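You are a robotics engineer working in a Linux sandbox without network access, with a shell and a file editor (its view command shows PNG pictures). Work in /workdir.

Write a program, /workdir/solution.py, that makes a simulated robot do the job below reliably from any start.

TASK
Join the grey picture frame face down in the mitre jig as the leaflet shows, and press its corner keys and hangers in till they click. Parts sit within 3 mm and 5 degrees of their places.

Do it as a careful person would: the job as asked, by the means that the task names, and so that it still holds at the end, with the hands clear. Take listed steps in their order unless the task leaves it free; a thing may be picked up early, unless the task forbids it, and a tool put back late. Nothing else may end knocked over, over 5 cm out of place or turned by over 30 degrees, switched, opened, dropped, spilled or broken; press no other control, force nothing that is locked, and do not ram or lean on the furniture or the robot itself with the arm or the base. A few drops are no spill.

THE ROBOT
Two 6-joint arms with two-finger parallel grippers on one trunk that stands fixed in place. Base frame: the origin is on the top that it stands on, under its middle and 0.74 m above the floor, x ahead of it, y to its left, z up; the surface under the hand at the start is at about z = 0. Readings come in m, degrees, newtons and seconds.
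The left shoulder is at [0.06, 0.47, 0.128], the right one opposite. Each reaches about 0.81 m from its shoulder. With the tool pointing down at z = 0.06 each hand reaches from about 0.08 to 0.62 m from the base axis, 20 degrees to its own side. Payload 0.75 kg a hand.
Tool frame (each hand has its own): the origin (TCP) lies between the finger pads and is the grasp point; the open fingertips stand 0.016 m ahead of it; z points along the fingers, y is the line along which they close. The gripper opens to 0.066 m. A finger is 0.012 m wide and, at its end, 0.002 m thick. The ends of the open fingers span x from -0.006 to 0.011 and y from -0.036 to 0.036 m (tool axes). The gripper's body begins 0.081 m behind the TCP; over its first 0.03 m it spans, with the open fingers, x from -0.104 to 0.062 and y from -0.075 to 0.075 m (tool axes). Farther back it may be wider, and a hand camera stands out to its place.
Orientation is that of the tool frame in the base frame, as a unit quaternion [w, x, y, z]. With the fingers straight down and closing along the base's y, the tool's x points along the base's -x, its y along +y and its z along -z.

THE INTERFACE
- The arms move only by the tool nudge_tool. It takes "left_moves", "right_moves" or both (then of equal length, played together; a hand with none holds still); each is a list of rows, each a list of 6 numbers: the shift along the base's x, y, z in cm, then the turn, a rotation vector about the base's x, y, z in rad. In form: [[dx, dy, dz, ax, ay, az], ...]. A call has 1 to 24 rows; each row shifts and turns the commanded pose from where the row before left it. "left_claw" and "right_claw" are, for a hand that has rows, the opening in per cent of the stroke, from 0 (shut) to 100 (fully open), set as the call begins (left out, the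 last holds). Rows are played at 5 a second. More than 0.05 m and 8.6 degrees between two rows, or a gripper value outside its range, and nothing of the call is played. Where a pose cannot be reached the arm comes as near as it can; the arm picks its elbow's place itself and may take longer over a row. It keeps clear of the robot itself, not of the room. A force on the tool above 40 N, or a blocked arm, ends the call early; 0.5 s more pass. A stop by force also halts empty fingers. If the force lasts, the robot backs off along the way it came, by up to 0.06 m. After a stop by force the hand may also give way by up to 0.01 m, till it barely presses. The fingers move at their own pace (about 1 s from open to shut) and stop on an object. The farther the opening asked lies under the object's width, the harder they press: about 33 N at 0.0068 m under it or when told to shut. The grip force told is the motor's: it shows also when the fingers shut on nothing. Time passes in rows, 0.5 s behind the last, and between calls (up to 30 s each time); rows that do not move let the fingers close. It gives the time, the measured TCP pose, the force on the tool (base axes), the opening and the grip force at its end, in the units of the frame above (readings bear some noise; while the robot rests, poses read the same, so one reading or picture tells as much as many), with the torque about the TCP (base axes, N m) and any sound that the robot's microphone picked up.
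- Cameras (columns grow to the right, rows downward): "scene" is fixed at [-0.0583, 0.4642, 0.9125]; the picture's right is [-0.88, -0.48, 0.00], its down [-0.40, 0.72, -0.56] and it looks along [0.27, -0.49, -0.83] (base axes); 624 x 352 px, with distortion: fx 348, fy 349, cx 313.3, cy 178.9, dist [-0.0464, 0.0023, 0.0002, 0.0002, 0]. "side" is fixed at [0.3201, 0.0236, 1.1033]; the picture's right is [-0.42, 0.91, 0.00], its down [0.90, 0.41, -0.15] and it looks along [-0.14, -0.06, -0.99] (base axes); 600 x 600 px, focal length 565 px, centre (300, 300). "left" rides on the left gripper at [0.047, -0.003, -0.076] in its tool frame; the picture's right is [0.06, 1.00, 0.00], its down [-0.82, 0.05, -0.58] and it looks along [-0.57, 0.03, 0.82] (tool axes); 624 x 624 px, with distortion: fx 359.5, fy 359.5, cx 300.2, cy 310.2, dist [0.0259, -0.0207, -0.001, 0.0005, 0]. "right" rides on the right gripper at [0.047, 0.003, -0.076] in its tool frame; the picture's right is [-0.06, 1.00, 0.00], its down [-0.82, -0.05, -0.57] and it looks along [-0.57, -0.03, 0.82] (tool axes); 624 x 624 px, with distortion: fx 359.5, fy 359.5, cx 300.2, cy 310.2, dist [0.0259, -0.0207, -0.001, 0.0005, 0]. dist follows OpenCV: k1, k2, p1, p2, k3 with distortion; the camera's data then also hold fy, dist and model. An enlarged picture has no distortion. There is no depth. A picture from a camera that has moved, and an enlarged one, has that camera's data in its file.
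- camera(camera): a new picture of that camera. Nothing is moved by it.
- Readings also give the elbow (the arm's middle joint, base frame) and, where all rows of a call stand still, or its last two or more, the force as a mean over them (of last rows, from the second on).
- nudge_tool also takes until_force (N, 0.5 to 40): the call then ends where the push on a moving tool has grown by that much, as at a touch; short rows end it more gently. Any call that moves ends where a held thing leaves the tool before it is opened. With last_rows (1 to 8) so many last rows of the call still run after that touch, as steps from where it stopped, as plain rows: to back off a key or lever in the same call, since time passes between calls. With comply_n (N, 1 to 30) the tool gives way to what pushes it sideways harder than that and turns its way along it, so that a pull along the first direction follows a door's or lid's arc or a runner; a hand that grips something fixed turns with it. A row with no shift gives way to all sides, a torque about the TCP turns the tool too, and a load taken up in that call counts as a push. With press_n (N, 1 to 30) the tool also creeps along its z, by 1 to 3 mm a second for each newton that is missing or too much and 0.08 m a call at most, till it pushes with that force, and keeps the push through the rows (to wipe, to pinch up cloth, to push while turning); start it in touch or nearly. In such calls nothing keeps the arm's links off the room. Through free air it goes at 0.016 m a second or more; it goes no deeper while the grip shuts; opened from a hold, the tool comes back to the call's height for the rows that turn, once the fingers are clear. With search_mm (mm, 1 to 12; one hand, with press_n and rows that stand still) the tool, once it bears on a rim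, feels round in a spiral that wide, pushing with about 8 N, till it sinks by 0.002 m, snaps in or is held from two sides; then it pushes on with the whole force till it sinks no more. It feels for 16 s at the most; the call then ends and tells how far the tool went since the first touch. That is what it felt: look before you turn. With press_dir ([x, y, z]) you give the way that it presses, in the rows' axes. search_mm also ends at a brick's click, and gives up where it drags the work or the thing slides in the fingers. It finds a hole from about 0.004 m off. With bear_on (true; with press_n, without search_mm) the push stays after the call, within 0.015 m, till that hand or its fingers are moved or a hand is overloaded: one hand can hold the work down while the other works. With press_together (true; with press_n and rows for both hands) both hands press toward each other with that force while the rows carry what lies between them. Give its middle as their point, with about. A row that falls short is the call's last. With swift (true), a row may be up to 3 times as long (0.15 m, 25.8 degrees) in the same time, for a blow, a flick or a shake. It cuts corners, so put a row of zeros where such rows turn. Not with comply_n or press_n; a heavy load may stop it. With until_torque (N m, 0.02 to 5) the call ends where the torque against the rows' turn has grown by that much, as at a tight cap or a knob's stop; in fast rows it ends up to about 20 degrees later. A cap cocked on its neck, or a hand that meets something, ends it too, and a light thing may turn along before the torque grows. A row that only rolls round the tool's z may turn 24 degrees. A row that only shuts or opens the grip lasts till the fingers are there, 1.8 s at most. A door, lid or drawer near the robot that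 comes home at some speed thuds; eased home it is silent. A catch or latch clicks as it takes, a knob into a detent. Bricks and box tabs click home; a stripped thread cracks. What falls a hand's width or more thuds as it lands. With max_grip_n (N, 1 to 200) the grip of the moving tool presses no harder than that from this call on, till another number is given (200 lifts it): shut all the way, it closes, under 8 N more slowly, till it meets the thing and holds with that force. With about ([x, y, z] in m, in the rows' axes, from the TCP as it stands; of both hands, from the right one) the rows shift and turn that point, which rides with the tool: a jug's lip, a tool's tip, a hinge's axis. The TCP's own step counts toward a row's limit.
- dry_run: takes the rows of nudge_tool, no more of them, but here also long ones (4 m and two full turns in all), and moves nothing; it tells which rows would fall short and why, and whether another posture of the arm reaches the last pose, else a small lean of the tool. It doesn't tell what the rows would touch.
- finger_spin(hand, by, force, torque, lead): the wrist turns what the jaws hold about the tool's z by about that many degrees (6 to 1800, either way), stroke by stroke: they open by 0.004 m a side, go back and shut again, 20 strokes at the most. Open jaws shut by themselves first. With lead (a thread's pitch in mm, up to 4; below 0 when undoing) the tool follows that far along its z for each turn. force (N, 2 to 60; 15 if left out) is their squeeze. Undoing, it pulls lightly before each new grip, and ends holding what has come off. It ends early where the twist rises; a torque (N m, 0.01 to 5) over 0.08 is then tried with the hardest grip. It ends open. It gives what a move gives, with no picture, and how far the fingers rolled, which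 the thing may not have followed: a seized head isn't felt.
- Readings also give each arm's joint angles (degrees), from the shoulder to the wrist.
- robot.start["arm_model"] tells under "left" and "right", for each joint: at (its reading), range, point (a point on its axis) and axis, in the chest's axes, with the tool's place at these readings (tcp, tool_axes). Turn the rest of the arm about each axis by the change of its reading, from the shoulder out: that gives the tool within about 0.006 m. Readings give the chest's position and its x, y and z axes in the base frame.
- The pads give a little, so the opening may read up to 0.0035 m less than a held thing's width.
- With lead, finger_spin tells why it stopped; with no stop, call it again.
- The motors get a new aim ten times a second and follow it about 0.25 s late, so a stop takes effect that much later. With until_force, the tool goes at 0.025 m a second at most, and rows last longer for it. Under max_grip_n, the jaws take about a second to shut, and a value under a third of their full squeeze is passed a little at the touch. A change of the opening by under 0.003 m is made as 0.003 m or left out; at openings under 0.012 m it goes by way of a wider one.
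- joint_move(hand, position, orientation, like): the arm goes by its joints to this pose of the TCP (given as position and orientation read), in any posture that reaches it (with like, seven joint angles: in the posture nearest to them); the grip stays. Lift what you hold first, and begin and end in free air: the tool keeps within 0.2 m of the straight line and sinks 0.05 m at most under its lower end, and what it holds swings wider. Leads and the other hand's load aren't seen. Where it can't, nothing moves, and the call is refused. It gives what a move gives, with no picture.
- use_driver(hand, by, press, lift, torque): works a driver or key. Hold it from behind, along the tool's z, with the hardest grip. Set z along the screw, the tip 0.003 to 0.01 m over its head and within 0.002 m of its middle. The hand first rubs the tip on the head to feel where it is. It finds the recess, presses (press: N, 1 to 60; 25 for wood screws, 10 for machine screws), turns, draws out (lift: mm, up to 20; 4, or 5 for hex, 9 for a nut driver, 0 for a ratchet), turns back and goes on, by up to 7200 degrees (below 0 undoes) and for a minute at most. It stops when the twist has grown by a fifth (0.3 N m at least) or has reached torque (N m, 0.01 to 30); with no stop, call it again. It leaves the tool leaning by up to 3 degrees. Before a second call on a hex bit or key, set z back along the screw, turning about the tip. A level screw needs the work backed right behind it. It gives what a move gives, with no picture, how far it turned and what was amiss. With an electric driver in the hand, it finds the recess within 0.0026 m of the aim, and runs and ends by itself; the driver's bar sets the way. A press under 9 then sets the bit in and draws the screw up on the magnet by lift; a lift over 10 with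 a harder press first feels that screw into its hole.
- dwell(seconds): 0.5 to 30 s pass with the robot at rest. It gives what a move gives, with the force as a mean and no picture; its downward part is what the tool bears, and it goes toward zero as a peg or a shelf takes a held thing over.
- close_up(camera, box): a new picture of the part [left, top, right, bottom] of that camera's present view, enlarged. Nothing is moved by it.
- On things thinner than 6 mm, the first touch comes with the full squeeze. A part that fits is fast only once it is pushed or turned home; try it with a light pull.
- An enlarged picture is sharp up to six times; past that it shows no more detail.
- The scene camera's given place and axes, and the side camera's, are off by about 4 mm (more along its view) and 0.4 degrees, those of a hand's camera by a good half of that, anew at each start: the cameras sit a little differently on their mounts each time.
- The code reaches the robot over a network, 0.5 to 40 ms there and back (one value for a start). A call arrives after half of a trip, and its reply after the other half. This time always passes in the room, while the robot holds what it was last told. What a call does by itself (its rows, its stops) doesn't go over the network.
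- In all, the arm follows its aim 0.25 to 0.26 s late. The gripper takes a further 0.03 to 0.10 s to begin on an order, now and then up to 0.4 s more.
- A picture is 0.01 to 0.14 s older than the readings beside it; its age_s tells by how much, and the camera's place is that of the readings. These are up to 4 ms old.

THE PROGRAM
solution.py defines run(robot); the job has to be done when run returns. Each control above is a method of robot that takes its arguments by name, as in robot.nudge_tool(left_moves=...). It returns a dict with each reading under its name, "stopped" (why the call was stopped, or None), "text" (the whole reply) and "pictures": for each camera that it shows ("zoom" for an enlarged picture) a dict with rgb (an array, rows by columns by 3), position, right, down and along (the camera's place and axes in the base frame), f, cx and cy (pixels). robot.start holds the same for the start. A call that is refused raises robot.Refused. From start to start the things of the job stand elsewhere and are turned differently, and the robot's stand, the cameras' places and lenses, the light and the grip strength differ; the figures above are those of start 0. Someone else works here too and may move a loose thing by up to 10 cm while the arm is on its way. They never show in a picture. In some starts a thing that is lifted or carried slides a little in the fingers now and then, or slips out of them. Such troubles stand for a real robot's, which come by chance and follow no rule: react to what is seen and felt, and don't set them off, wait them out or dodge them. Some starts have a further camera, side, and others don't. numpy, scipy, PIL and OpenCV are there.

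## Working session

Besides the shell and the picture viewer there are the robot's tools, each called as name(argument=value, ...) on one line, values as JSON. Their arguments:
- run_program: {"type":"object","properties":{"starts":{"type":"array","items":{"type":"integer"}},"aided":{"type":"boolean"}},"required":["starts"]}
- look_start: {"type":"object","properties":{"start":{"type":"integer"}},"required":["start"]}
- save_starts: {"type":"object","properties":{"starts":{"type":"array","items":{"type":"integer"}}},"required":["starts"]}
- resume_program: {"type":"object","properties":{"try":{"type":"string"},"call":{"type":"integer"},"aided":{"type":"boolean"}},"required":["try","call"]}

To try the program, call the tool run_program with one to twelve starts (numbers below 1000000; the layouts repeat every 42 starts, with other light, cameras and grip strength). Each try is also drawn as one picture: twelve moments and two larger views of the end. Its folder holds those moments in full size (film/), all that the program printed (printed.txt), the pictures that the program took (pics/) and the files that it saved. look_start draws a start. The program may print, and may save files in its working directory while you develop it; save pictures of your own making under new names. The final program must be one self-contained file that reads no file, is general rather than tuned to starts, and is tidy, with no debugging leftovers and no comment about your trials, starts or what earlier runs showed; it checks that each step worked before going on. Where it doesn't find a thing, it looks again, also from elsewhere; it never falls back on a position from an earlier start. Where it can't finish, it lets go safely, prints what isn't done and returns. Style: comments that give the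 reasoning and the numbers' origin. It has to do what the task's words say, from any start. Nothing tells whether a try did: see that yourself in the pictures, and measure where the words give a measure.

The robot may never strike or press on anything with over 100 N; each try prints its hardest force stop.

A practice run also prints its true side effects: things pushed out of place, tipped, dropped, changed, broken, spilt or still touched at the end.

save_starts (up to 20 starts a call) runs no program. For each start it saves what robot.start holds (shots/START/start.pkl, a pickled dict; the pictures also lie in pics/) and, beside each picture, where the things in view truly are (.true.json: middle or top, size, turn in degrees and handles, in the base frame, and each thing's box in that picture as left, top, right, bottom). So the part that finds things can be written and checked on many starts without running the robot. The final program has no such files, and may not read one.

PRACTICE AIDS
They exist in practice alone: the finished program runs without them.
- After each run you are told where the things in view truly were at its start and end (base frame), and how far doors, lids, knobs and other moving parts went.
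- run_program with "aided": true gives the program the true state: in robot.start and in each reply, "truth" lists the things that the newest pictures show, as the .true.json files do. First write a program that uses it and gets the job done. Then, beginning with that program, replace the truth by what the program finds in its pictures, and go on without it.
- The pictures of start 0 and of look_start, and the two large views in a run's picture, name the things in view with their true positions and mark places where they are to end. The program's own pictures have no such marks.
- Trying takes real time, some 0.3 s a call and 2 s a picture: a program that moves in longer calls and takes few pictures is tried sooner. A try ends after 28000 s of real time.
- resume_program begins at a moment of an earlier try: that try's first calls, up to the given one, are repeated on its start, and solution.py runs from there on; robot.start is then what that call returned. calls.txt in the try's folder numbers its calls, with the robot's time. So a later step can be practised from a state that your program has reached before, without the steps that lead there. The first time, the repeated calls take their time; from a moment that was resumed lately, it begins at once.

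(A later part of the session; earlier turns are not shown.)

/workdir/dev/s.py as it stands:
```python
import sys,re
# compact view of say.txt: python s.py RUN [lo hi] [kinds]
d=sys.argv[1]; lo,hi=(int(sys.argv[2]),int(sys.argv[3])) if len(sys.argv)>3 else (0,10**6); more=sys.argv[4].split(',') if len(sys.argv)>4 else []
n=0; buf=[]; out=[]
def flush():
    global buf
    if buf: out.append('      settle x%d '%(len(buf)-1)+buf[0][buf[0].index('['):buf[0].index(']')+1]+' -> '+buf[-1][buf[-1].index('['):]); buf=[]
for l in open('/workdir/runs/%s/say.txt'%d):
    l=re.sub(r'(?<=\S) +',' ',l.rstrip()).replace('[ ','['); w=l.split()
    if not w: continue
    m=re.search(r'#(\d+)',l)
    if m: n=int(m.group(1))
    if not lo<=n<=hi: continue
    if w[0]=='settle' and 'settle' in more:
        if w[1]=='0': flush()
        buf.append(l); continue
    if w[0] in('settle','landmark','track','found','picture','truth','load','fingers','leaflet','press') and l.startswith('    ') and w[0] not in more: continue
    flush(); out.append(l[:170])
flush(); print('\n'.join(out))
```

```bash
cd /workdir; cat src/10_geometry.py src/20_shapes.py src/25_models.py src/30_vision.py
```

```text
import itertools

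import cv2
import numpy as np
from scipy.linalg import block_diag
from scipy.spatial import ConvexHull
from scipy.spatial.transform import Rotation

MM = 1e-3
DEG = np.pi / 180
X, Y, Z = np.eye(3)


class Trouble(Exception):
    """A step did not work; the job looks again and takes it up from what it finds."""


# ----------------------------------------------------------------------------- rigid motions
# A pose is a 4 x 4 matrix. A small change of it is (shift, rotation vector) in its own frame.

def norm(v):
    return np.linalg.norm(v, axis=-1)


def unit(v):
    return v / norm(v)[..., None]


def rot(vector):
    return cv2.Rodrigues(np.asarray(vector, float))[0]


def about(axis, angles):
    """Rotation matrices about one axis, for an array of angles."""
    K, angles = skew(axis), np.asarray(angles)[..., None, None]
    return np.eye(3) + np.sin(angles) * K + (1 - np.cos(angles)) * (K @ K)


def rotvec(matrix):
    return Rotation.from_matrix(matrix[:3, :3]).as_rotvec()


def angle(matrix):
    return np.arccos(np.clip((np.trace(matrix[:3, :3]) - 1) / 2, -1, 1))


def pose(position=(0, 0, 0), rotation=np.eye(3)):
    T = np.zeros(np.broadcast_shapes(np.shape(position)[:-1], rotation.shape[:-2]) + (4, 4))
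    T[..., :3, :3], T[..., :3, 3], T[..., 3, 3] = rotation, position, 1
    return T


def placed(x, y, z, yaw=0):
    """A level pose, from millimetres and degrees."""
    return pose(np.array([x, y, z]) * MM, about(Z, yaw * DEG))


def inv(T):
    return pose(-T[:3, :3].T @ T[:3, 3], T[:3, :3].T)


def apply(T, points):
    points = np.asarray(points)
    return points @ T[..., :3, :3].swapaxes(-1, -2) + (T[..., None, :3, 3] if T.ndim > 2 else T[:3, 3])


def shifted(T, shift):
    return pose(T[..., :3, 3] + shift, T[..., :3, :3])


def motion(change):
    return pose(change[:3], rot(change[3:]))


def difference(T, reference):
    """The change that takes reference to T."""
    D = inv(reference) @ T
    return np.r_[D[:3, 3], rotvec(D)]


def skew(v):
    return np.array([[0, -v[2], v[1]], [v[2], 0, -v[0]], [-v[1], v[0], 0]])


def adjoint(T):
    """Carries a small change from T's own frame to the frame that T is given in."""
    R = T[:3, :3]
    return np.block([[R, skew(T[:3, 3]) @ R], [np.zeros((3, 3)), R]])


def spread(shift, turn, frame=np.eye(4)):
    """Covariance of a pose that is unsure by so many mm and degrees along and about frame's axes."""
    A = adjoint(frame) * np.r_[np.ones(3) * shift * MM, np.ones(3) * turn * DEG]
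    return A @ A.T


# ----------------------------------------------------------------------------- shapes

class Shape:
    """A union of convex solids (in mm), with points strung along its edges to match to pictures.

    The bulk solids hide things and are in the way like the others, but their edges aren't used."""

    def __init__(self, solids, spacing, holes=(), bulk=()):
        self.solids = [np.asarray(s, float) * MM for s in (*solids, *bulk)]
        self.count, self.faces, rows = len(solids), [], []
        for index, corners in enumerate(self.solids):
            hull = ConvexHull(corners)
            self.faces.append(np.unique(hull.equations.round(7), axis=0))
            for i, j in ((i, j) for i, near in enumerate(hull.neighbors) for j in near if i < j):
                n1, n2 = hull.equations[[i, j], :3]
                if n1 @ n2 < 0.9999 and index < self.count:
                    a, b = corners[np.intersect1d(hull.simplices[i], hull.simplices[j])]
                    count = max(1, round(norm(b - a) / (spacing * MM)))
                    rows += [[*(a + (b - a) * (k + 0.5) / count), *unit(b - a), *n1, *n2]
                             for k in range(count)]
        self.planes = np.vstack(self.faces)
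        self.first = np.cumsum([0] + [len(f) for f in self.faces[:-1]])
        self.corners = np.vstack(self.solids)
        self.middle = (self.corners.min(0) + self.corners.max(0)) / 2
        self.radius = norm(self.corners - self.middle).max()
        self.holes = np.reshape([place for place, _ in holes], (-1, 3)) * MM
        rows = np.array(rows)
        rims = [[(x + radius * np.cos(a)) * MM, (y + radius * np.sin(a)) * MM, z * MM,
                 -np.sin(a), np.cos(a), 0, *Z, -np.cos(a), -np.sin(a), 0]
                for (x, y, z), radius in holes for a in np.arange(20) * np.pi / 10]
        rows = np.vstack([rows[self._real_edges(rows)], *rims])
        self.points, self.tangents, self.n1, self.n2 = np.split(rows, 4, axis=1)
        # The facets that stand for a round surface show only where they form the outline.
        self.smooth = (self.n1 * self.n2).sum(1) > np.cos(25 * DEG)
        self.rim = np.arange(len(rows)) >= len(rows) - len(rims)

    def _real_edges(self, rows):
        """Drops edge points buried in another solid, and seams where two solids lie flush."""
        points, tangents, n1, n2 = np.split(rows, 4, axis=1)
        keep = self.distance(points) > -0.01 * MM
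        for own, other in ((n1, n2), (n2, n1)):
            onward = np.cross(tangents, own)
            beyond = points + 0.3 * MM * onward * np.sign((onward * other).sum(1))[:, None]
            keep &= ~((self.distance(beyond - 0.01 * MM * own) < 0)
                      & (self.distance(beyond + 0.01 * MM * own) > 0))
        once = np.unique(points.round(5), axis=0, return_index=True)[1]
        return keep & np.isin(np.arange(len(rows)), once)

    def distance(self, points):
        """Signed distance from the surface; beside an edge it errs on the near side."""
        heights = points @ self.planes[:, :3].T + self.planes[:, 3]
        return np.maximum.reduceat(heights, self.first, axis=-1).min(-1)

    def edges(self, eye, outline=False):
        """The edge points that show to the eye (or only the outline and the holes), and their way outward."""
        sight = unit(eye - self.points)
        f1, f2 = (sight * self.n1).sum(1), (sight * self.n2).sum(1)
        plain = (np.maximum(f1, f2) > 0.02) & ((f1 * f2 < 0) | ~(self.smooth | outline))
        index = np.flatnonzero(np.where(self.rim, f1 > 0.1, plain))
        index = index[~self.hides(eye, self.points[index])]
        across = unit(np.cross(self.tangents[index], sight[index]))
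        across *= np.where((across * (self.n1 * ~self.rim[:, None] + self.n2)[index]).sum(1) < 0, -1, 1)[:, None]
        if outline:
            beside = self.points[index] + 0.4 * MM * across
            free = self.rim[index] | ~self.hides(eye, eye + 2 * (beside - eye), bulk=False)
            index, across = index[free], across[free]
        return index, across

    def hides(self, eye, points, bulk=True):
        """Which points have the shape between themselves and the eye."""
        sight = points - eye
        hidden = norm(np.cross(unit(sight), self.middle - eye)) < self.radius + 2 * MM
        if hidden.any():
            height = self.planes[:, :3] @ eye + self.planes[:, 3] + 0.05 * MM
            slope = sight[hidden] @ self.planes[:, :3].T + 1e-12
            crossing = -height / slope
            enter = np.maximum.reduceat(np.where(slope < 0, crossing, 0), self.first, axis=1)
            leave = np.minimum.reduceat(np.where(slope > 0, crossing, 1), self.first, axis=1)
            met = np.maximum(enter, 0) < np.minimum(leave, 1)
            hidden[hidden] = met[:, :None if bulk else self.count].any(1)
        return hidden


def box(x, y, z):
    return list(itertools.product(x, y, z))


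def prism(outline, z):
    return [(x, y, h) for x, y in outline for h in z]


def turned(x, y, profile):
    """A round solid about a vertical line; profile lists (radius, z)."""
    return [(x + r * np.cos(a), y + r * np.sin(a), z)
            for r, z in profile for a in np.arange(16) * np.pi / 8]


def rounded(width, depth, r):
    """The outline of a rectangle from the origin, with round corners."""
    centres = (width - r, depth - r), (r, depth - r), (r, r), (width - r, r)
    return [(x + r * np.cos(a), y + r * np.sin(a))
            for k, (x, y) in enumerate(centres) for a in (k + np.arange(5) / 4) * np.pi / 2]


# ----------------------------------------------------------------------------- the things
# All sizes are in mm, measured by fitting these shapes to enlarged pictures of the things.

SIGNS = list(itertools.product((1, -1), (1, -1)))


def moulding(length, drilled):
    """x runs along it, y towards the rebate, and z = 0 is its back, where the holes are."""
    def mitred(y0, y1):
        return [(s * (length / 2 - 14 - y), y) for s in (1, -1) for y in (y0, y1)]
    holes = [((s * (length / 2 - 36), -3, 0), 3.75) for s in (1, -1)]
    holes += [((s * 16, -3, 0), 2.7) for s in (1, -1) if drilled]
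    return Shape([prism(mitred(-14, 8), (-20, 0)), prism(mitred(8, 14), (-20, -8))], 2.5, holes)


def stop(x, y, top):
    """One of the jig's orange stops; its chamfer leads a moulding in from 2.5 mm off."""
    (x0, x1), (y0, y1) = sorted(x), sorted(y)
    return box(x, y, (14, top - 4)) + box((x0 + 2.5, x1 - 2.5), (y0 + 2.5, y1 - 2.5), (top,))


JIG = Shape([s for a, b in SIGNS for s in (stop((a * 90.4, a * 102.4), (b * 70.4, b * 132.4), 27),
                                           stop((a * 40.4, a * 90.4), (b * 120.4, b * 132.4), 27),
                                           stop((a * 39.4, a * 61.4), (b * 69.4, b * 91.4), 24))],
            3, bulk=[box((-115, 115), (-145, 145), (0, 14))])

# The leaflet's steps 2 to 5: name, shape, and place in the jig, with the long edge outward.
MOULDINGS = [("drilled long moulding", moulding(240, True), placed(76, 0, 34, 90)),
             ("plain long moulding", moulding(240, False), placed(-76, 0, 34, -90)),
             ("drilled short moulding", moulding(180, True), placed(0, 106, 34, 180)),
             ("plain short moulding", moulding(180, False), placed(0, -106, 34, 0))]

# A key's origin is its outer corner, a hanger's its middle; z = 0 rests on the frame's back.
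# The key's edges are bevelled, so its outline is that of a body 0.45 mm thinner each way.
KEY_PINS, HANGER_PINS = np.array([(32, 7, 0), (7, 32, 0)]), np.array([(16, 0, 0), (-16, 0, 0)])
KEY = Shape([prism(rounded(39, 14, 3.75), (0.45, 8.55)), prism(rounded(14, 39, 3.75), (0.45, 8.55)),
             *(turned(x, y, [(3.45, 0.45), (3.45, -6.2), (2.5, -8.7)]) for x, y, _ in KEY_PINS)], 1.3)
HANGER = Shape([box((-21, 21), (-4.8, 4.8), (6.25, 8.3)),
                *(box((s * 21, s * 11.2), (-4.8, 4.8), (0, 6.25)) for s in (1, -1)),
                *(turned(x, y, [(2.4, 0), (2.4, -6.1), (1.3, -8.6)]) for x, y, _ in HANGER_PINS)], 1.2)

MOULDING_BOARD = Shape([box((-135, 135), (-125, 125), (0, 6))], 4)
KEY_BLOCKS, HANGER_BLOCKS = list(itertools.product((8, -72), (57.5, -38))), [(80.5, 55), (80.5, -40)]
FITTINGS_BOARD = Shape(
    [box((-115, 115), (-100, 100), (0, 6)),
     *(box((x - 24, x + 24), (y - 24, y + 24), (6, 17)) for x, y in KEY_BLOCKS),
     *(box((x - 7, x + 7), (y - 24, y + 24), (6, 17)) for x, y in HANGER_BLOCKS)], 3,
    [*(((x + s, y + s, 17), 4.2) for x, y in KEY_BLOCKS for s in (12.5, -12.5)),
     *(((x, y + s, 17), 3.2) for x, y in HANGER_BLOCKS for s in (16, -16))])

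# The leaflet's origin is the middle of its foot; it leans back by 30 degrees.
LEAFLET = Shape([[(x + back, y, z) for x, z in ((0, 1), (152, 265)) for back in (0, 2) for y in (-210, 210)]], 6)

# The robot's own standing parts, in the base frame: the camera pole's foot and the arms' bases.
STANDS = Shape([turned(0, 0, [(55, 0), (55, 45), (35, 130)]),
                *(turned(60, y, profile) for y in (470, -470)
                  for profile in ([(110, 0), (110, 15)], [(65, 0), (65, 190)]))], 20)

# The hand's frame has the tool's axes, and its origin midway between the two fingertips.
TIP = placed(3, 0, 16)
STROKE = 66 * MM
# The cameras' given places in the tool's frame.
MOUNTS = {"left": pose(np.array([47, -2.8, -76]) * MM, rot(np.array([-28.08, -26.44, 83.63]) * DEG)),
          "right": pose(np.array([47, 2.8, -76]) * MM, rot(np.array([-26.88, -28.54, 90.22]) * DEG))}


def finger(side):
    """A wedge, 10 mm wide at its tip; side is the sign of its y."""
    def section(back):
        return box((-5 - 0.357 * back, 5 + 0.196 * back),
                   (side * 0.098 * back, side * (1.66 + 0.448 * back)), (-back,))
    across = side * 6, side * 33
    return section(0) + section(66), box((-25, 20), across, (-54,)) + box((-28, 30), across, (-66, -84))


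def fingers(opening):
    return [np.add(solid, (0, side * opening / MM / 2, 0)) for side in (1, -1) for solid in finger(side)]


# The rest of the hand: the fingers' rail, the camera, the housing opposite it, and the wrist.
HAND_BODY = [box((-30, 28), (-75, 75), (-97, -118)), box((35, 59), (-14, 14), (-84, -110)),
             box((-107, -30), (-24, 24), (-108, -150)), box((-38, 32), (-35, 35), (-118, -240))]


# ----------------------------------------------------------------------------- pictures

# Brightness, red over green and green over blue. Taken of logarithms, a shadow only shifts the
# first, and a colour cast only shifts the other two.
TONES = np.float32([[1 / 3, 1 / 3, 1 / 3], [1, -1, 0], [0, 1, -1]])

# The least and the greatest tones of each colour, less those of the table top in the same camera.
COLOURS = {"orange": ((-1.6, 0.38, -9), (9, 9, 9)),
           "wood": ((-1.3, 0.035, 0.02), (9, 0.3, 9)),
           "grey": ((-1.5, -0.135, -0.22), (9, -0.06, -0.11)),
           "white": ((-0.9, -0.06, -0.15), (9, 0.02, -0.055)),
           "brass": ((-2, 0.08, 0.45), (9, 0.44, 9))}


class View:
    """A picture, freed of lens distortion."""

    def __init__(self, picture):
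        rgb = picture["rgb"]
        self.f = picture["f"]
        self.centre = np.array([picture["cx"], picture["cy"]]) - 0.5
        self.valid = np.ones(rgb.shape[:2], np.uint8)
        if "dist" in picture:
            given, wanted = (np.array([[self.f, 0, self.centre[0]], [0, fy, self.centre[1]], [0, 0, 1]])
                             for fy in (picture["fy"], self.f))
            maps = cv2.initUndistortRectifyMap(given, np.asarray(picture["dist"]), None, wanted,
                                               rgb.shape[1::-1], cv2.CV_32FC1)
            rgb = cv2.remap(rgb, *maps, cv2.INTER_CUBIC, borderMode=cv2.BORDER_REPLICATE)
            self.valid = cv2.remap(self.valid, *maps, cv2.INTER_NEAREST)
        self.rgb = rgb
        axes = np.array([picture["right"], picture["down"], picture["along"]]).T
        self.pose = pose(picture["position"], Rotation.from_matrix(axes).as_matrix())
        self.soft = cv2.GaussianBlur(rgb.astype(np.float32), (0, 0), 0.7) + 8
        self.tones = cv2.transform(np.log(self.soft), TONES)
        self.table, self.masks = None, {}

    def mask(self, colour):
        """From 0 to 1, how surely each pixel has the colour."""
        if colour not in self.masks:
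            tones = cv2.GaussianBlur(self.tones, (0, 0), 0.8) - self.table
            least, most = np.float32(COLOURS[colour])
            inside = (np.minimum(tones - least, most - tones) / np.float32([0.3, 0.03, 0.04])).min(2)
            self.masks[colour] = cv2.GaussianBlur(np.clip(inside + 0.5, 0, 1), (0, 0), 0.8)
        return self.masks[colour]

    def project(self, points):
        """Pixels of points given in the camera's frame."""
        return np.clip(points[..., :2] / np.maximum(points[..., 2:], 1e-3) * self.f + self.centre, -2e4, 2e4)

    def rays(self, pixels):
        flat = (np.asarray(pixels, float) - self.centre) / self.f
        return np.concatenate([flat, np.ones_like(flat[..., :1])], -1)

    def shows(self, pixels):
        return sample(self.valid, np.r_[pixels, [(0, 0)]][:, None], cv2.INTER_NEAREST)[:-1, 0] > 0

    def silhouette(self, solids, T, grow=0):
        """The pixels covered by convex solids that stand at T in the camera's frame."""
        image = np.zeros_like(self.valid)
        for corners in solids:
            points = apply(T, corners)
            points = points[points[:, 2] > 0.005]
            if len(points) > 2:
                outline = cv2.convexHull((self.project(points) * 8).round().astype(np.int32))
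                cv2.fillConvexPoly(image, outline, 1, shift=3)
        return cv2.dilate(image, np.ones((2 * grow + 1,) * 2)) > 0


def sample(image, pixels, how=cv2.INTER_LINEAR, border=cv2.BORDER_CONSTANT):
    return cv2.remap(image, pixels.astype(np.float32), None, how, borderMode=border)


def visible_edges(view, shape, T, covers=(), outline=False):
    """The edge points of shape, at T in the camera's frame, that the picture should show.

    Gives their numbers, their pixels, and the edges' normals in the picture, pointing outward."""
    index, across = shape.edges(inv(T)[:3, 3], outline)
    points = apply(T, shape.points[index])
    seen = (points[:, 2] > 0.02) & view.shows(view.project(points))
    # Drawn 4 mm nearer, the points aren't hidden by what they rest on if the pose is a little off.
    for other, place in covers:
        back = inv(place)
        seen[seen] = ~other.hides(back[:3, 3], apply(back, (points - 4 * MM * unit(points))[seen]))
    index, across = index[seen], across[seen]
    pixels, ahead, outside = (view.project(apply(T, shape.points[index] + 1e-5 * step))
                              for step in (0, shape.tangents[index], across))
    normals = unit((ahead - pixels)[:, ::-1] * [1, -1] + 1e-12)
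    normals *= np.where((normals * (outside - pixels)).sum(1) < 0, -1, 1)[:, None]
    return index, pixels, normals


def edge_candidates(view, pixels, normals, rim, reach, mask):
    """Offsets and weights of the picture's edges along each normal.

    On a hole's rim only steps into the dark count; elsewhere, with a mask, only steps out of it."""
    steps = np.arange(-reach - 1, reach + 2, dtype=float)
    line = pixels[:, None] + steps[:, None] * normals[:, None]
    sideways = (normals[:, ::-1] * [1, -1])[:, None]

    def along(image):
        return sum(sample(image, line + s * sideways, border=cv2.BORDER_REPLICATE) for s in (-1.5, 0, 1.5)) / 3
    profile = along(view.soft)
    change = (np.gradient(profile, axis=1) / profile) @ TONES.T
    # Hue counts double: shadows have none. 0.012 a pixel is about three times the grain.
    strength = np.sqrt(change ** 2 @ np.float32([1, 4, 4])) / 0.012
    strength[rim] = np.maximum(-change[rim, :, 0], 0) / 0.03
    # An edge lies where the plain values change fastest, not their logarithms.
    steep = strength * profile.mean(2)
    if mask is not None:
        steep[~rim] = strength[~rim] = np.maximum(-np.gradient(along(mask), axis=1), 0)[~rim] / 0.02
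    before, here, after, strength = steep[:, :-2], steep[:, 1:-1], steep[:, 2:], strength[:, 1:-1]
    peak = (here > before) & (here >= after) & (strength > 1)
    peak &= sample(view.valid, line[:, 1:-1], cv2.INTER_NEAREST) > 0
    offsets = steps[1:-1] + 0.5 * (after - before) / np.maximum(2 * here - before - after, 1e-6) * peak
    weights = peak * strength ** 2 / (strength ** 2 + 9)
    best = np.argsort(-weights, axis=1)[:, :6]
    return np.take_along_axis(offsets, best, 1), np.take_along_axis(weights, best, 1)


class Fit:
    """A shape's pose in the camera's frame, its covariance, and how well the edges agree."""

    def __init__(self, T, cov, score=0.0, count=0):
        self.T, self.cov, self.score, self.count = T, cov, score, count


def edge_motion(view, T, points, normals):
    """How many pixels each edge point moves along its normal for a small change of the pose T."""
    inside = apply(T, points)
    pull = np.c_[normals, -(normals * inside[:, :2]).sum(1) / inside[:, 2]] * view.f / inside[:, 2:]
    pull = pull @ T[:3, :3]
    return np.c_[pull, np.cross(points, pull)]


def fit_edges(view, shape, prior, cov, covers=(), mask=None):
    """Moves shape from its prior pose onto the picture's edges.

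    Each point looks for its edge in a band as wide as the prior is unsure of it, and the bands
    narrow down to a pixel. While they are wide, only the holes and the colour mask's outline are used."""
    T, stiffness = prior, np.linalg.inv(cov)
    index, _, normals = visible_edges(view, shape, T, covers)
    if len(index) < 8:
        return Fit(T, cov)
    J = edge_motion(view, T, shape.points[index], normals)
    unsure = np.sqrt(((J @ cov) * J).sum(1).mean())
    for band in np.geomspace(max(unsure, 2), 0.5, 2 + int(1.5 * np.log2(max(unsure, 2)))):
        coarse = mask is not None and band > 2
        index, pixels, normals = visible_edges(view, shape, T, covers, coarse)
        if len(index) < 8:
            return Fit(T, cov)
        J = edge_motion(view, T, shape.points[index], normals)
        width = np.hypot(0.9, band * np.sqrt(((J @ cov) * J).sum(1)) / unsure)
        offsets, weights = edge_candidates(view, pixels, normals, shape.rim[index],
                                           int(min(2.5 * width.max() + 2, 90)), mask if coarse else None)
        # Neighbouring points err alike, so all of them count as some sixty independent ones.
        share = 1 / apply(T, shape.points[index])[:, 2]
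        share /= share.sum()
        trust = share * min(len(index), 60) / (0.25 + 0.1 * width ** 2)
        away, change = difference(T, prior), np.zeros(6)
        for _ in range(8):
            match = weights * np.exp(-0.5 * ((offsets - (J @ change)[:, None]) / width[:, None]) ** 2)
            total = match.sum(1) + 1e-9
            goal = (match * offsets).sum(1) / total
            weighted = J.T * (trust * total / (total + 0.15))
            info = weighted @ J
            change = np.linalg.solve(info + stiffness, weighted @ goal - stiffness @ away)
        T = T @ motion(change)
    return Fit(T, np.linalg.inv(info + stiffness), share @ match.max(1), len(index))
```

```bash
cd /workdir; cat src/40_chain.py src/45_calibration.py src/47_relief.py src/55_search.py
```

```text
# ----------------------------------------------------------------------------- an arm's geometry

class Chain:
    """Waist, shoulder, elbow and a three-axis wrist, sized from the robot's own description.

    The left arm is the right one's mirror image; here the angles of both count the same way."""

    def __init__(self, start, side):
        model = start["arm_model"][side]
        _, shoulder, _, elbow, _, wrist, _ = np.array(model["point"])
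        self.shoulder = shoulder + start["chest position"]
        self.upper, self.fore = norm(elbow - shoulder), norm(wrist - elbow)
        self.hand = norm(model["tcp"] - wrist)
        # The upper arm is cranked: at a reading of zero it leans forward by this much.
        outward = np.cross(model["axis"][1], Z) @ (elbow - shoulder)
        self.crank = np.arctan2(outward, (elbow - shoulder)[2]) - model["at"][1] * DEG
        self.limits = np.delete(model["range"], 2, axis=0) * DEG

    def links(self, q):
        """The tool's pose at joint angles q (one set or many), the elbow's place and the wrist's."""
        waist = about(Z, q[..., 0])
        elbow = self.shoulder + (waist @ about(Y, q[..., 1] + self.crank))[..., 2] * self.upper
        forearm = waist @ about(Y, q[..., 1] + q[..., 2])
        wrist = elbow + forearm[..., 2] * self.fore
        R = forearm @ about(Z, q[..., 3]) @ about(Y, q[..., 4]) @ about(Z, q[..., 5])
        return pose(wrist + R[..., 2] * self.hand, R), elbow, wrist

    def forward(self, q):
        return self.links(q)[0]

    def joints(self, T):
        """The elbow-up angles for a tool pose (or many); the arm is all but straight if it's too far."""
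        x, y, z = np.moveaxis(T[..., :3, 3] - T[..., :3, 2] * self.hand - self.shoulder, -1, 0)
        bend = np.arccos(np.clip((x * x + y * y + z * z - self.upper ** 2 - self.fore ** 2)
                                 / (2 * self.upper * self.fore), -1, 0.997))
        lean = np.arctan2(np.hypot(x, y), z) - np.arctan2(self.fore * np.sin(bend),
                                                          self.upper + self.fore * np.cos(bend))
        waist = np.arctan2(y, x)
        W = (about(Z, waist) @ about(Y, lean + bend)).swapaxes(-1, -2) @ T[..., :3, :3]
        return np.stack([waist, lean - self.crank, bend + self.crank, np.arctan2(W[..., 1, 2], W[..., 0, 2]),
                         np.arccos(np.clip(W[..., 2, 2], -1, 1)), np.arctan2(W[..., 2, 1], -W[..., 2, 0])], -1)

    def leverage(self, q):
        """How far (m) the arm's weight hangs out from the shoulder, the elbow and two wrist axes."""
        T, elbow, wrist = self.links(q)
        outward = about(Z, q[..., 0])[..., 0]
        forearm = about(Z, q[..., 0]) @ about(Y, q[..., 1] + q[..., 2])
        pitch_axis = (forearm @ about(Z, q[..., 3]))[..., 1]
        hang = 0.09 * T[..., :3, 2]
        turning = np.cross(hang, -Z)
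        return np.stack([((wrist + hang / 2 - self.shoulder) * outward).sum(-1),
                         ((wrist + hang / 2 - elbow) * outward).sum(-1),
                         (turning * forearm[..., 2]).sum(-1), (turning * pitch_axis).sum(-1)], -1)

    def strain(self, q):
        """A cost for postures near a limit or a straight wrist, infinite at them, and for a stretched arm,
        whose elbow turns small errors of the aim into large ones of height."""
        room = np.minimum(np.minimum(q - self.limits[:, 0], self.limits[:, 1] - q).min(-1), q[..., 4] - 12 * DEG)
        bend = q[..., 2] - self.crank
        cost = (10 * DEG / np.maximum(room, DEG)) ** 2 + (28 * DEG / np.maximum(bend, DEG)) ** 4
        return np.where((room > 6 * DEG) & (bend > 14 * DEG), cost, np.inf)


# ----------------------------------------------------------------------------- where the cameras truly are

class Calibration:
    """A Kalman filter over each arm's errors and the place (x, y, yaw) of each landmark.

    An arm's errors are an offset of each joint, a sag under its own weight, the camera's seat on
    its mount, and a small wander for all else, which is forgotten as the hand moves on."""

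    WANDER = np.r_[[0.5 * MM] * 3, [0.12 * DEG] * 3]
    DOUBT = np.r_[[3 * DEG] * 5, 5 * DEG, [3 * DEG] * 4, [2.5 * MM] * 3, [0.4 * DEG] * 3, WANDER]
    LANDMARK_DOUBT = [30 * MM, 30 * MM, 8 * DEG]

    def __init__(self, chains):
        size = len(self.DOUBT)
        self.chains = chains
        self.slots = {side: slice(k * size, (k + 1) * size) for k, side in enumerate(chains)}
        self.state, self.doubt = np.zeros(size * len(chains)), np.tile(self.DOUBT, len(chains))
        self.seen_from = {}
        self.forget()

    def forget(self):
        """Keeps the estimates as a first guess, so that the same pictures can be gone through again."""
        self.cov = np.diag(self.doubt ** 2)

    def add(self, name, T):
        self.slots[name] = slice(len(self.state), len(self.state) + 3)
        self.state = np.r_[self.state, T[:2, 3], np.arctan2(T[1, 0], T[0, 0])]
        self.doubt = np.r_[self.doubt, self.LANDMARK_DOUBT]
        self.cov = block_diag(self.cov, np.diag(np.square(self.LANDMARK_DOUBT)))

    def landmark(self, name, state=None):
        x, y, yaw = (self.state if state is None else state)[self.slots[name]]
        return pose((x, y, 0), about(Z, yaw))

    def _errors(self, side, q, state):
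        """What has to be added to the joint readings q, and the camera's pose in the tool's frame."""
        own = state[self.slots[side]]
        sag = own[6:10] * self.chains[side].leverage(q + own[:6])
        return own[:6] + sag @ np.eye(6)[1:5], MOUNTS[side] @ motion(own[10:16] + own[16:])

    def camera(self, side, q, state=None):
        offsets, mount = self._errors(side, q, self.state if state is None else state)
        return self.chains[side].forward(q + offsets) @ mount

    def joints(self, side, camera):
        """The readings at which the camera has this pose (or many)."""
        q = true = self.chains[side].joints(camera @ inv(self._errors(side, np.zeros(6), self.state)[1]))
        for _ in range(2):
            q = true - self._errors(side, q, self.state)[0]
        return q

    def move(self, side, q):
        """Lets the wander fade: to a third over 0.1 m, with a radian counting as 0.2 m."""
        T = self.chains[side].forward(q)
        way = difference(T, self.seen_from.get(side, T))
        kept = np.exp(-(norm(way[:3]) + 0.2 * norm(way[3:])) / 0.1)
        wander = np.arange(self.slots[side].stop - 6, self.slots[side].stop)
        self.state[wander] *= kept
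        self.cov[wander] *= kept
        self.cov[:, wander] *= kept
        self.cov[wander, wander] += (1 - kept ** 2) * self.WANDER ** 2
        self.seen_from[side] = T

    def expect(self, side, q, name):
        """A landmark's pose in the camera's frame, its covariance, and its gain on the state."""
        def seen(state):
            return inv(self.camera(side, q, state)) @ self.landmark(name, state)
        T, H = seen(self.state), np.zeros((6, len(self.state)))
        for k in np.r_[self.slots[side], self.slots[name]]:
            H[:, k] = difference(seen(self.state + 1e-5 * (np.arange(len(self.state)) == k)), T) / 1e-5
        cov = H @ self.cov @ H.T + spread(0.3, 0.1)
        return T, cov, np.linalg.solve(cov, H @ self.cov).T

    def correct(self, expected, fit):
        T, cov, gain = expected
        self.state = self.state + gain @ difference(fit.T, T)
        self.cov = self.cov - gain @ (cov - fit.cov) @ gain.T
        self.cov = (self.cov + self.cov.T) / 2


# ----------------------------------------------------------------------------- what is in the way

class Relief:
    """The height of what stands on the table, on a 2 mm grid."""

    CELL, CORNER, SIZE = 2 * MM, np.array([-0.2, -0.85]), (500, 850)

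    def __init__(self, things):
        self.heights = {0: np.zeros(self.SIZE, np.float32)}
        for shape, T in things:
            for corners, faces in zip(shape.solids, shape.faces):
                corners, normals = apply(T, corners), faces[:, :3] @ T[:3, :3].T
                covered = np.zeros(self.SIZE, np.uint8)
                cv2.fillConvexPoly(covered, cv2.convexHull(self.cells(corners)[:, ::-1].copy()), 1)
                i, j = np.nonzero(covered)
                flat, up = np.c_[i, j] * self.CELL + self.CORNER, normals[:, 2] > 0.05
                top = (normals[up] @ T[:3, 3] - faces[up, 3] - flat @ normals[up, :2].T) / normals[up, 2]
                top = np.clip(top.min(1), corners[:, 2].min(), corners[:, 2].max())
                self.heights[0][i, j] = np.maximum(self.heights[0][i, j], top)

    def cells(self, points):
        cells = ((points[..., :2] - self.CORNER) / self.CELL).round().astype(np.int32)
        return np.clip(cells, 0, np.int32(self.SIZE) - 1)

    def under(self, points, margin=0):
        """The greatest height within margin (mm) of each point."""
        if margin not in self.heights:
            disc = cv2.getStructuringElement(cv2.MORPH_ELLIPSE, (margin + 1, margin + 1))
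            self.heights[margin] = cv2.dilate(self.heights[0], disc)
        cells = self.cells(points)
        return self.heights[margin][cells[..., 0], cells[..., 1]]

    def clearance(self, poses, points, margin):
        """How high the lowest of the points stays above the relief, at each pose."""
        points = apply(poses, points)
        return (points[..., 2] - self.under(points, margin)).min(-1)


WEDGE, BODY = Shape(finger(1)[:1], 3), Shape(HAND_BODY, 22)


def hand_points(opening):
    """Points on the hand's edges: those on the fingers' wedges, closest near the tips, and the rest."""
    near = WEDGE.points[:, 2] > -14 * MM
    tips, rest = (np.vstack(points) + Y * opening / 2 for points in (
        (WEDGE.corners, WEDGE.points[near], WEDGE.points[~near][::3]), (np.multiply(finger(1)[1], MM),)))
    return np.vstack([tips, tips * [1, -1, 1]]), np.vstack([rest, rest * [1, -1, 1], BODY.corners, BODY.points])


# ----------------------------------------------------------------------------- finding a shape in a picture

GRID = np.stack(np.meshgrid(np.arange(0.02, 0.66, 2 * MM), np.arange(-0.62, 0.62, 2 * MM), [0.0],
                            indexing="ij"), -1)[:, :, 0]


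def top_view(view, image, height):
    """The image as it lies on a level plane, on a 2 mm grid over the table; zero where it is unseen."""
    return sample(image, view.project(apply(inv(view.pose), GRID + Z * height)))


def table_tones(views):
    """The table top's tones: it has the commonest hue among the brighter pixels around the work."""
    near = (abs(GRID[..., 0] - 0.265) < 0.165) & (abs(GRID[..., 1]) < 0.5)
    tones = np.vstack([top_view(view, view.tones, 0)[near & (top_view(view, view.valid, 0) > 0)] for view in views])
    tones = tones[tones[:, 0] > np.median(tones[:, 0]) - 0.2]
    counts, red, yellow = np.histogram2d(tones[:, 1], tones[:, 2], 120, [(-0.6, 0.6), (-0.4, 0.8)])
    i, j = np.unravel_index(cv2.GaussianBlur(counts, (0, 0), 2).argmax(), counts.shape)
    return np.median(tones[norm(tones[:, 1:] - (red[i], yellow[j]) - 0.005) < 0.04], axis=0)


def stencil(shape, T):
    """The footprint of shape at T, about the origin, as +1, with a 6 mm rim of -1/2 around it."""
    half = int(norm(apply(T, shape.corners)[:, :2]).max() / (2 * MM)) + 4
    image = np.zeros((2 * half + 1,) * 2, np.float32)
    for corners in shape.solids[:shape.count]:
        cells = (apply(T, corners)[:, 1::-1] / (2 * MM) + half) * 8
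        cv2.fillConvexPoly(image, cv2.convexHull(cells.round().astype(np.int32)), 1, shift=3)
    return 1.5 * image - 0.5 * cv2.dilate(image, np.ones((7, 7)))


def guesses(view, colour, height, rests, free):
    """Places where the free pixels of a colour match a footprint, as (shape, pose), the best first.

    rests lists the shapes and their attitudes. Scores count the area that is explained, so a
    long shape beats a short one that would fit inside it."""
    signed = top_view(view, (2 * view.mask(colour) - 1) * free, height)
    least = 0.2 * (stencil(*rests[-1]) > 0).sum()
    cells = np.argwhere(cv2.medianBlur(signed, 3) > 0)
    if len(cells) < least:
        return []
    rim = int(rests[0][0].radius / (2 * MM))
    window = tuple(map(slice, np.maximum(cells.min(0) - rim, 0), cells.max(0) + rim))
    signed, places, found = signed[window], GRID[window], []
    for shape, T in rests:
        score = cv2.filter2D(signed, -1, stencil(shape, T), borderType=cv2.BORDER_CONSTANT)
        peaks = (score == cv2.dilate(score, np.ones((15, 15)))) & (score > least)
        found += [(s, shape, shifted(T, place)) for s, place in zip(score[peaks], places[peaks])]
    return [(shape, T) for _, shape, T in sorted(found, key=lambda guess: -guess[0])]


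def outline_match(view, shape, T, colour, covers=()):
    """How well the colour ends at the outline of shape (from -1 to 1), and the share of it in sight."""
    index, pixels, normals = visible_edges(view, shape, T, covers, outline=True)
    outer = ~shape.rim[index]
    if outer.sum() < 8:
        return 0.0, 0.0
    inside, outside = (sample(view.mask(colour), (pixels + step * normals)[outer, None]) for step in (-2.5, 3))
    return (inside - outside).mean(), len(index) / len(shape.edges(inv(T)[:3, 3], outline=True)[0])


def identify(view, shape, T):
    """Which moulding of that length lies at T, by its holes; None if they aren't all plain to see."""
    drilled, plain = (m for _, m, _ in MOULDINGS if m.radius == shape.radius)
    pixels = view.project(apply(T, drilled.holes[:, None] + np.outer([0, -8, 8], X * MM)))
    bright = sample(view.tones, pixels)[..., 0]
    dark = bright[:, 1:].min(1) - bright[:, 0] > 0.3
    if view.shows(pixels.reshape(-1, 2)).all() and dark[:2].all() and dark[2] == dark[3]:
        return drilled if dark[2] else plain
    return None
```

run_program(starts=[0,1], aided=true)

```text
start 0: the program ran to its end; ended at 325 s after 253 calls; force stops 5, the hardest at 46 N; side effects: none; picture: runs/021_start0/film.png
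truly, at the start (base frame, m): plain long moulding middle [0.298, 0.246, 0.016], turned -4.0 degrees; plain short moulding middle [0.306, 0.365, 0.016], turned -4.0 degrees; drilled long moulding middle [0.302, 0.306, 0.016], turned -4.0 degrees; drilled short moulding middle [0.293, 0.186, 0.016], turned -4.0 degrees; corner key middle [0.242, -0.395, 0.015], turned 167.0 degrees; corner key middle [0.445, -0.232, 0.009], turned -101.0 degrees; corner key middle [0.3, -0.234, 0.017], turned 79.0 degrees; corner key middle [0.407, -0.399, 0.012], turned 143.0 degrees; bridge hanger middle [0.109, -0.221, 0.005], turned -110.0 degrees; bridge hanger middle [0.324, -0.394, 0.011], turned 27.0 degrees; mitre jig middle [0.29, -0.03, 0.014], turned -90.0 degrees; lantern plinth middle [0.577, -0.508, 0.012], turned -77.0 degrees; fittings board middle [0.31, -0.31, 0.009], turned -90.0 degrees; joining leaflet middle [0.585, -0.044, 0.133], turned -90.0 degrees; moulding board middle [0.3, 0.276, 0.003], turned -94.0 degrees
truly, at the end (base frame, m): plain long moulding middle [0.214, -0.03, 0.024], turned -90.0 degrees; plain short moulding middle [0.291, -0.136, 0.024], turned 0.0 degrees; drilled long moulding middle [0.367, -0.029, 0.024], turned 90.0 degrees; drilled short moulding middle [0.29, 0.077, 0.024], turned -180.0 degrees; corner key middle [0.242, -0.395, 0.015], turned 167.0 degrees; corner key middle [0.445, -0.232, 0.009], turned -101.0 degrees; corner key middle [0.224, -0.127, 0.034], turned 1.0 degrees; corner key middle [0.407, -0.399, 0.012], turned 143.0 degrees; bridge hanger middle [0.109, -0.221, 0.005], turned -110.0 degrees; bridge hanger middle [0.324, -0.394, 0.011], turned 27.0 degrees; fittings board middle [0.31, -0.31, 0.009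], turned -90.0 degrees; moulding board middle [0.3, 0.276, 0.003], turned -94.0 degrees; lantern plinth middle [0.577, -0.508, 0.012], turned -77.0 degrees
Trying again: the drilled long moulding does not go down in the jig
Trying again: the right arm was stopped: stopped in row 3 (right hand): the force on the tool passed its limit at 46 N (the readings are from after the stop); the commanded pose is now the measured one
Trying again: the right arm was stopped: stopped in row 3 (right hand): the force on the tool passed its limit at 43 N (the readings are from after the stop); the commanded pose is now the measured one
Trying again: the right arm was stopped: stopped in row 2 (right hand): the force on the tool passed its limit at 44 N (the readings are from after the stop); the commanded pose is now the measured one
Trying again: the right arm was stopped: stopped in row 3 (right hand): the force on the tool passed its limit at 44 N (the readings are from after the stop); the commanded pose is now the measured one
Trying again: the right arm was stopped: stopped in row 3 (right hand): the force on the tool passed its limit at 42 N (the readings are from after the stop); the commanded pose is now the measured one
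left: ['near right corner key', 'far right corner key', 'far left corner key', 'near left corner key', 'far hanger', 'left hanger']

start 1: the program ran to its end; ended at 299 s after 218 calls; force stops 3, the hardest at 46 N; side effects: none; picture: runs/021_start1/film.png
truly, at the start (base frame, m): plain long moulding middle [0.315, 0.367, 0.016], turned 6.0 degrees; plain short moulding middle [0.361, 0.503, 0.016], turned -159.0 degrees; drilled long moulding middle [0.309, 0.427, 0.016], turned 6.0 degrees; drilled short moulding middle [0.321, 0.307, 0.016], turned 6.0 degrees; corner key middle [0.27, -0.334, 0.009], turned 106.0 degrees; corner key middle [0.181, -0.123, 0.012], turned -108.0 degrees; corner key middle [0.255, -0.227, 0.017], turned 180.0 degrees; corner key middle [0.36, -0.331, 0.009], turned 140.0 degrees; bridge hanger middle [0.349, -0.21, 0.011], turned 103.0 degrees; bridge hanger middle [0.427, -0.314, 0.007], turned 83.0 degrees; fittings board middle [0.31, -0.21, 0.009], turned -90.0 degrees; mitre jig middle [0.29, 0.07, 0.014], turned -90.0 degrees; moulding board middle [0.312, 0.397, 0.003], turned -84.0 degrees; joining leaflet middle [0.563, 0.024, 0.133], turned -87.0 degrees; lantern plinth middle [0.564, -0.382, 0.012], turned -64.0 degrees
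truly, at the end (base frame, m): plain long moulding middle [0.214, 0.071, 0.024], turned -90.0 degrees; plain short moulding middle [0.291, -0.036, 0.024], turned 0.0 degrees; drilled long moulding middle [0.367, 0.07, 0.024], turned 90.0 degrees; drilled short moulding middle [0.29, 0.176, 0.024], turned 180.0 degrees; corner key middle [0.27, -0.334, 0.009], turned 106.0 degrees; corner key middle [0.225, -0.026, 0.034], turned 1.0 degrees; corner key middle [0.255, -0.227, 0.017], turned 180.0 degrees; corner key middle [0.36, -0.331, 0.009], turned 140.0 degrees; bridge hanger middle [0.349, -0.21, 0.011], turned 103.0 degrees; bridge hanger middle [0.427, -0.314, 0.007], turned 83.0 degrees; moulding board middle [0.312, 0.397, 0.003], turned -84.0 degrees; fittings board middle [0.31, -0.21, 0.009], turned -90.0 degrees; lantern plinth middle [0.564, -0.382, 0.012], turned -64.0 degrees
Trying again: the near right corner key did not click
Trying again: the near right corner key did not click
Trying again: the near right corner key did not click
Trying again: the right arm was stopped: stopped in row 2 (right hand): the force on the tool passed its limit at 46 N (the readings are from after the stop); the commanded pose is now the measured one
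Trying again: the right arm was stopped: stopped in row 3 (right hand): the force on the tool passed its limit at 44 N (the readings are from after the stop); the commanded pose is now the measured one
Trying again: the right arm was stopped: stopped in row 3 (right hand): the force on the tool passed its limit at 45 N (the readings are from after the stop); the commanded pose is now the measured one
left: ['near right corner key', 'far right corner key', 'far left corner key', 'near left corner key', 'far hanger', 'left hanger']
```

```bash
cd /workdir; python dev/s.py 021_start0 | head -70; python dev/s.py 021_start1 | tail -42
```

```text
== stage #18 t=28 wall 39 ['drilled long moulding']
  pick moulding [295.8 307.5 15.4] cost 1.0 0 6 0
  pick moulding [295.0 309.3 16.0] cost -0.1 0 6 0
  gripped 27.3
  to drilled long moulding [366.0 -25.9 34.0] [0.0 0.0 90.9] left 0.0 15
  laid [1.0 3.4 2.1]
TROUBLE the drilled long moulding does not go down in the jig
== stage #43 t=72 wall 83 ['drilled long moulding']
  to drilled long moulding [365.7 -25.8 34.0] [0.0 0.0 90.9] left 0.0 15
  laid [0.5 -0.1 0.1]
  released True [366.0 -26.7 24.2]
== stage #57 t=85 wall 101 ['plain long moulding']
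  pick moulding [288.9 249.5 16.8] cost 0.6 0 4 0
  pick moulding [290.5 250.2 17.5] cost -0.4 0 4 0
  gripped 27.3
  to plain long moulding [213.8 -28.3 34.0] [0.0 0.0 -89.1] left 0.0 15
  laid [0.9 -0.0 0.3]
  released True [213.3 -26.5 23.6]
== stage #81 t=113 wall 131 ['drilled short moulding']
  pick moulding [287.2 190.5 17.3] cost 0.3 0 4 0
  pick moulding [288.6 190.2 16.4] cost -0.7 0 4 0
  gripped 27.1
  to drilled short moulding [288.2 79.9 34.0] [-0.0 -0.0 -179.1] left 0.0 33
  laid [0.8 0.1 0.5]
  released True [288.3 79.0 23.7]
== stage #105 t=143 wall 162 ['plain short moulding']
  pick moulding [297.9 370.2 15.6] cost 4.9 0 4 0
  pick moulding [297.9 369.7 17.1] cost 3.9 0 4 0
  gripped 27.1
  to rest [129.4 -8.7 20.0] [-0.0 -0.0 -90.0] left 4.4 51
  released False [130.2 -9.8 9.2]
== stage #125 t=172 wall 189 ['plain short moulding']
  pick moulding [130.2 -9.8 9.2] cost 0.4 1 5 0
  pick moulding [129.9 -9.2 8.9] cost -0.6 1 5 0
  gripped 27.1
  to plain short moulding [291.4 -132.0 34.0] [0.0 0.0 0.9] left 0.0 73
  laid [0.9 0.7 0.7]
  released True [290.7 -132.3 24.1]
== stage #154 t=212 wall 228 ['near right corner key', 'far right corner key', 'far left corner key', 'near left corner key']
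  pick corner key [300.9 -235.6 18.7] cost 0.3 1 4 0
  pick corner key [303.1 -230.6 16.0] cost -0.7 1 4 0
  gripped 12.8
  to near right corner key [205.0 -143.9 34.0] [0.0 0.0 0.9] left 0.0 320
  inserted [2.3 8.5 0.5]
  inserted [0.7 4.1 0.3]
  released True [225.0 -123.9 38.3]
== stage #195 t=257 wall 283 ['near right corner key', 'far right corner key', 'far left corner key', 'near left corner key']
  press near right corner key right 4 0.1
      #202 {'heard': 'snap'} None
      #205 {} stopped in row 3 (right hand): the force on the tool passed its limit at 46 N (the readings are from after the stop); the commanded pose is now the measured
TROUBLE the right arm was stopped: stopped in row 3 (right hand): the force on the tool passed its limit at 46 N (the readings are from after the stop); the commanded pos
== stage #206 t=270 wall 301 ['near right corner key', 'far right corner key', 'far left corner key', 'near left corner key']
  press near right corner key right 6 0.1
      #217 {} stopped in row 3 (right hand): the force on the tool passed its limit at 43 N (the readings are from after the stop); the commanded pose is now the measured
TROUBLE the right arm was stopped: stopped in row 3 (right hand): the force on the tool passed its limit at 43 N (the readings are from after the stop); the commanded pos
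== stage #218 t=284 wall 319 ['near right corner key', 'far right corner key', 'far left corner key', 'near left corner key']
  press near right corner key right 6 0.1
      #229 {} stopped in row 2 (right hand): the force on the tool passed its limit at 44 N (the readings are from after the stop); the commanded pose is now the measured
TROUBLE the right arm was stopped: stopped in row 2 (right hand): the force on the tool passed its limit at 44 N (the readings are from after the stop); the commanded pos
== stage #230 t=296 wall 338 ['near right corner key', 'far right corner key', 'far left corner key', 'near left corner key']
  press near right corner key right 4 0.1
      #241 {} stopped in row 3 (right hand): the force on the tool passed its limit at 44 N (the readings are from after the stop); the commanded pose is now the measured
TROUBLE the right arm was stopped: stopped in row 3 (right hand): the force on the tool passed its limit at 44 N (the readings are from after the stop); the commanded pos
== stage #242 t=310 wall 355 ['near right corner key', 'far right corner key', 'far left corner key', 'near left corner key']
  press near right corner key right 4 0.1
      #251 {} stopped in row 3 (right hand): the force on the tool passed its limit at 42 N (the readings are from after the stop); the commanded pose is now the measured
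TROUBLE the right arm was stopped: stopped in row 3 (right hand): the force on the tool passed its limit at 42 N (the readings are from after the stop); the commanded pos
  to drilled short moulding [291.4 175.5 34.0] [-0.0 -0.0 -179.7] left 0.0 41
  laid [0.1 -0.1 0.5]
  released True [291.3 175.1 23.8]
== stage #89 t=134 wall 153 ['plain short moulding']
  pick moulding [371.5 513.4 28.2] cost 1.1 0 3 0
  pick moulding [360.5 503.1 16.9] cost -0.0 0 3 0
  gripped 27.2
  to plain short moulding [292.5 -36.6 34.0] [0.0 0.0 0.3] left 0.0 75
  laid [0.8 0.5 0.1]
  released True [292.6 -36.0 24.2]
== stage #116 t=172 wall 191 ['near right corner key', 'far right corner key', 'far left corner key', 'near left corner key']
  pick corner key [182.0 -133.1 7.0] cost 0.5 1 5 0
  pick corner key [183.9 -123.7 12.3] cost -0.1 1 5 0
  gripped 13.0
  to near right corner key [206.8 -47.1 34.0] [0.0 0.0 0.3] left 0.0 308
  inserted [1.0 5.7 0.8]
  released True [226.4 -26.6 38.7]
== stage #142 t=209 wall 230 ['near right corner key', 'far right corner key', 'far left corner key', 'near left corner key']
  press near right corner key right 4 0.2
      #149 {'heard': 'snap'} None
  pressed False [1.0 -0.9 1.4]
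TROUBLE the near right corner key did not click
== stage #157 t=229 wall 256 ['near right corner key', 'far right corner key', 'far left corner key', 'near left corner key']
  press near right corner key right 4 0.2
  pressed False [1.0 -1.1 1.3]
TROUBLE the near right corner key did not click
== stage #170 t=243 wall 276 ['near right corner key', 'far right corner key', 'far left corner key', 'near left corner key']
  press near right corner key right 4 0.2
  pressed False [1.2 -2.5 2.1]
TROUBLE the near right corner key did not click
== stage #183 t=257 wall 294 ['near right corner key', 'far right corner key', 'far left corner key', 'near left corner key']
  press near right corner key right 4 0.2
      #193 {} stopped in row 2 (right hand): the force on the tool passed its limit at 46 N (the readings are from after the stop); the commanded pose is now the measured
TROUBLE the right arm was stopped: stopped in row 2 (right hand): the force on the tool passed its limit at 46 N (the readings are from after the stop); the commanded pos
== stage #194 t=269 wall 314 ['near right corner key', 'far right corner key', 'far left corner key', 'near left corner key']
  press near right corner key right 4 0.2
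      #205 {} stopped in row 3 (right hand): the force on the tool passed its limit at 44 N (the readings are from after the stop); the commanded pose is now the measured
TROUBLE the right arm was stopped: stopped in row 3 (right hand): the force on the tool passed its limit at 44 N (the readings are from after the stop); the commanded pos
== stage #206 t=282 wall 335 ['near right corner key', 'far right corner key', 'far left corner key', 'near left corner key']
  press near right corner key right 4 0.2
      #216 {} stopped in row 3 (right hand): the force on the tool passed its limit at 45 N (the readings are from after the stop); the commanded pose is now the measured
TROUBLE the right arm was stopped: stopped in row 3 (right hand): the force on the tool passed its limit at 45 N (the readings are from after the stop); the commanded pos
```

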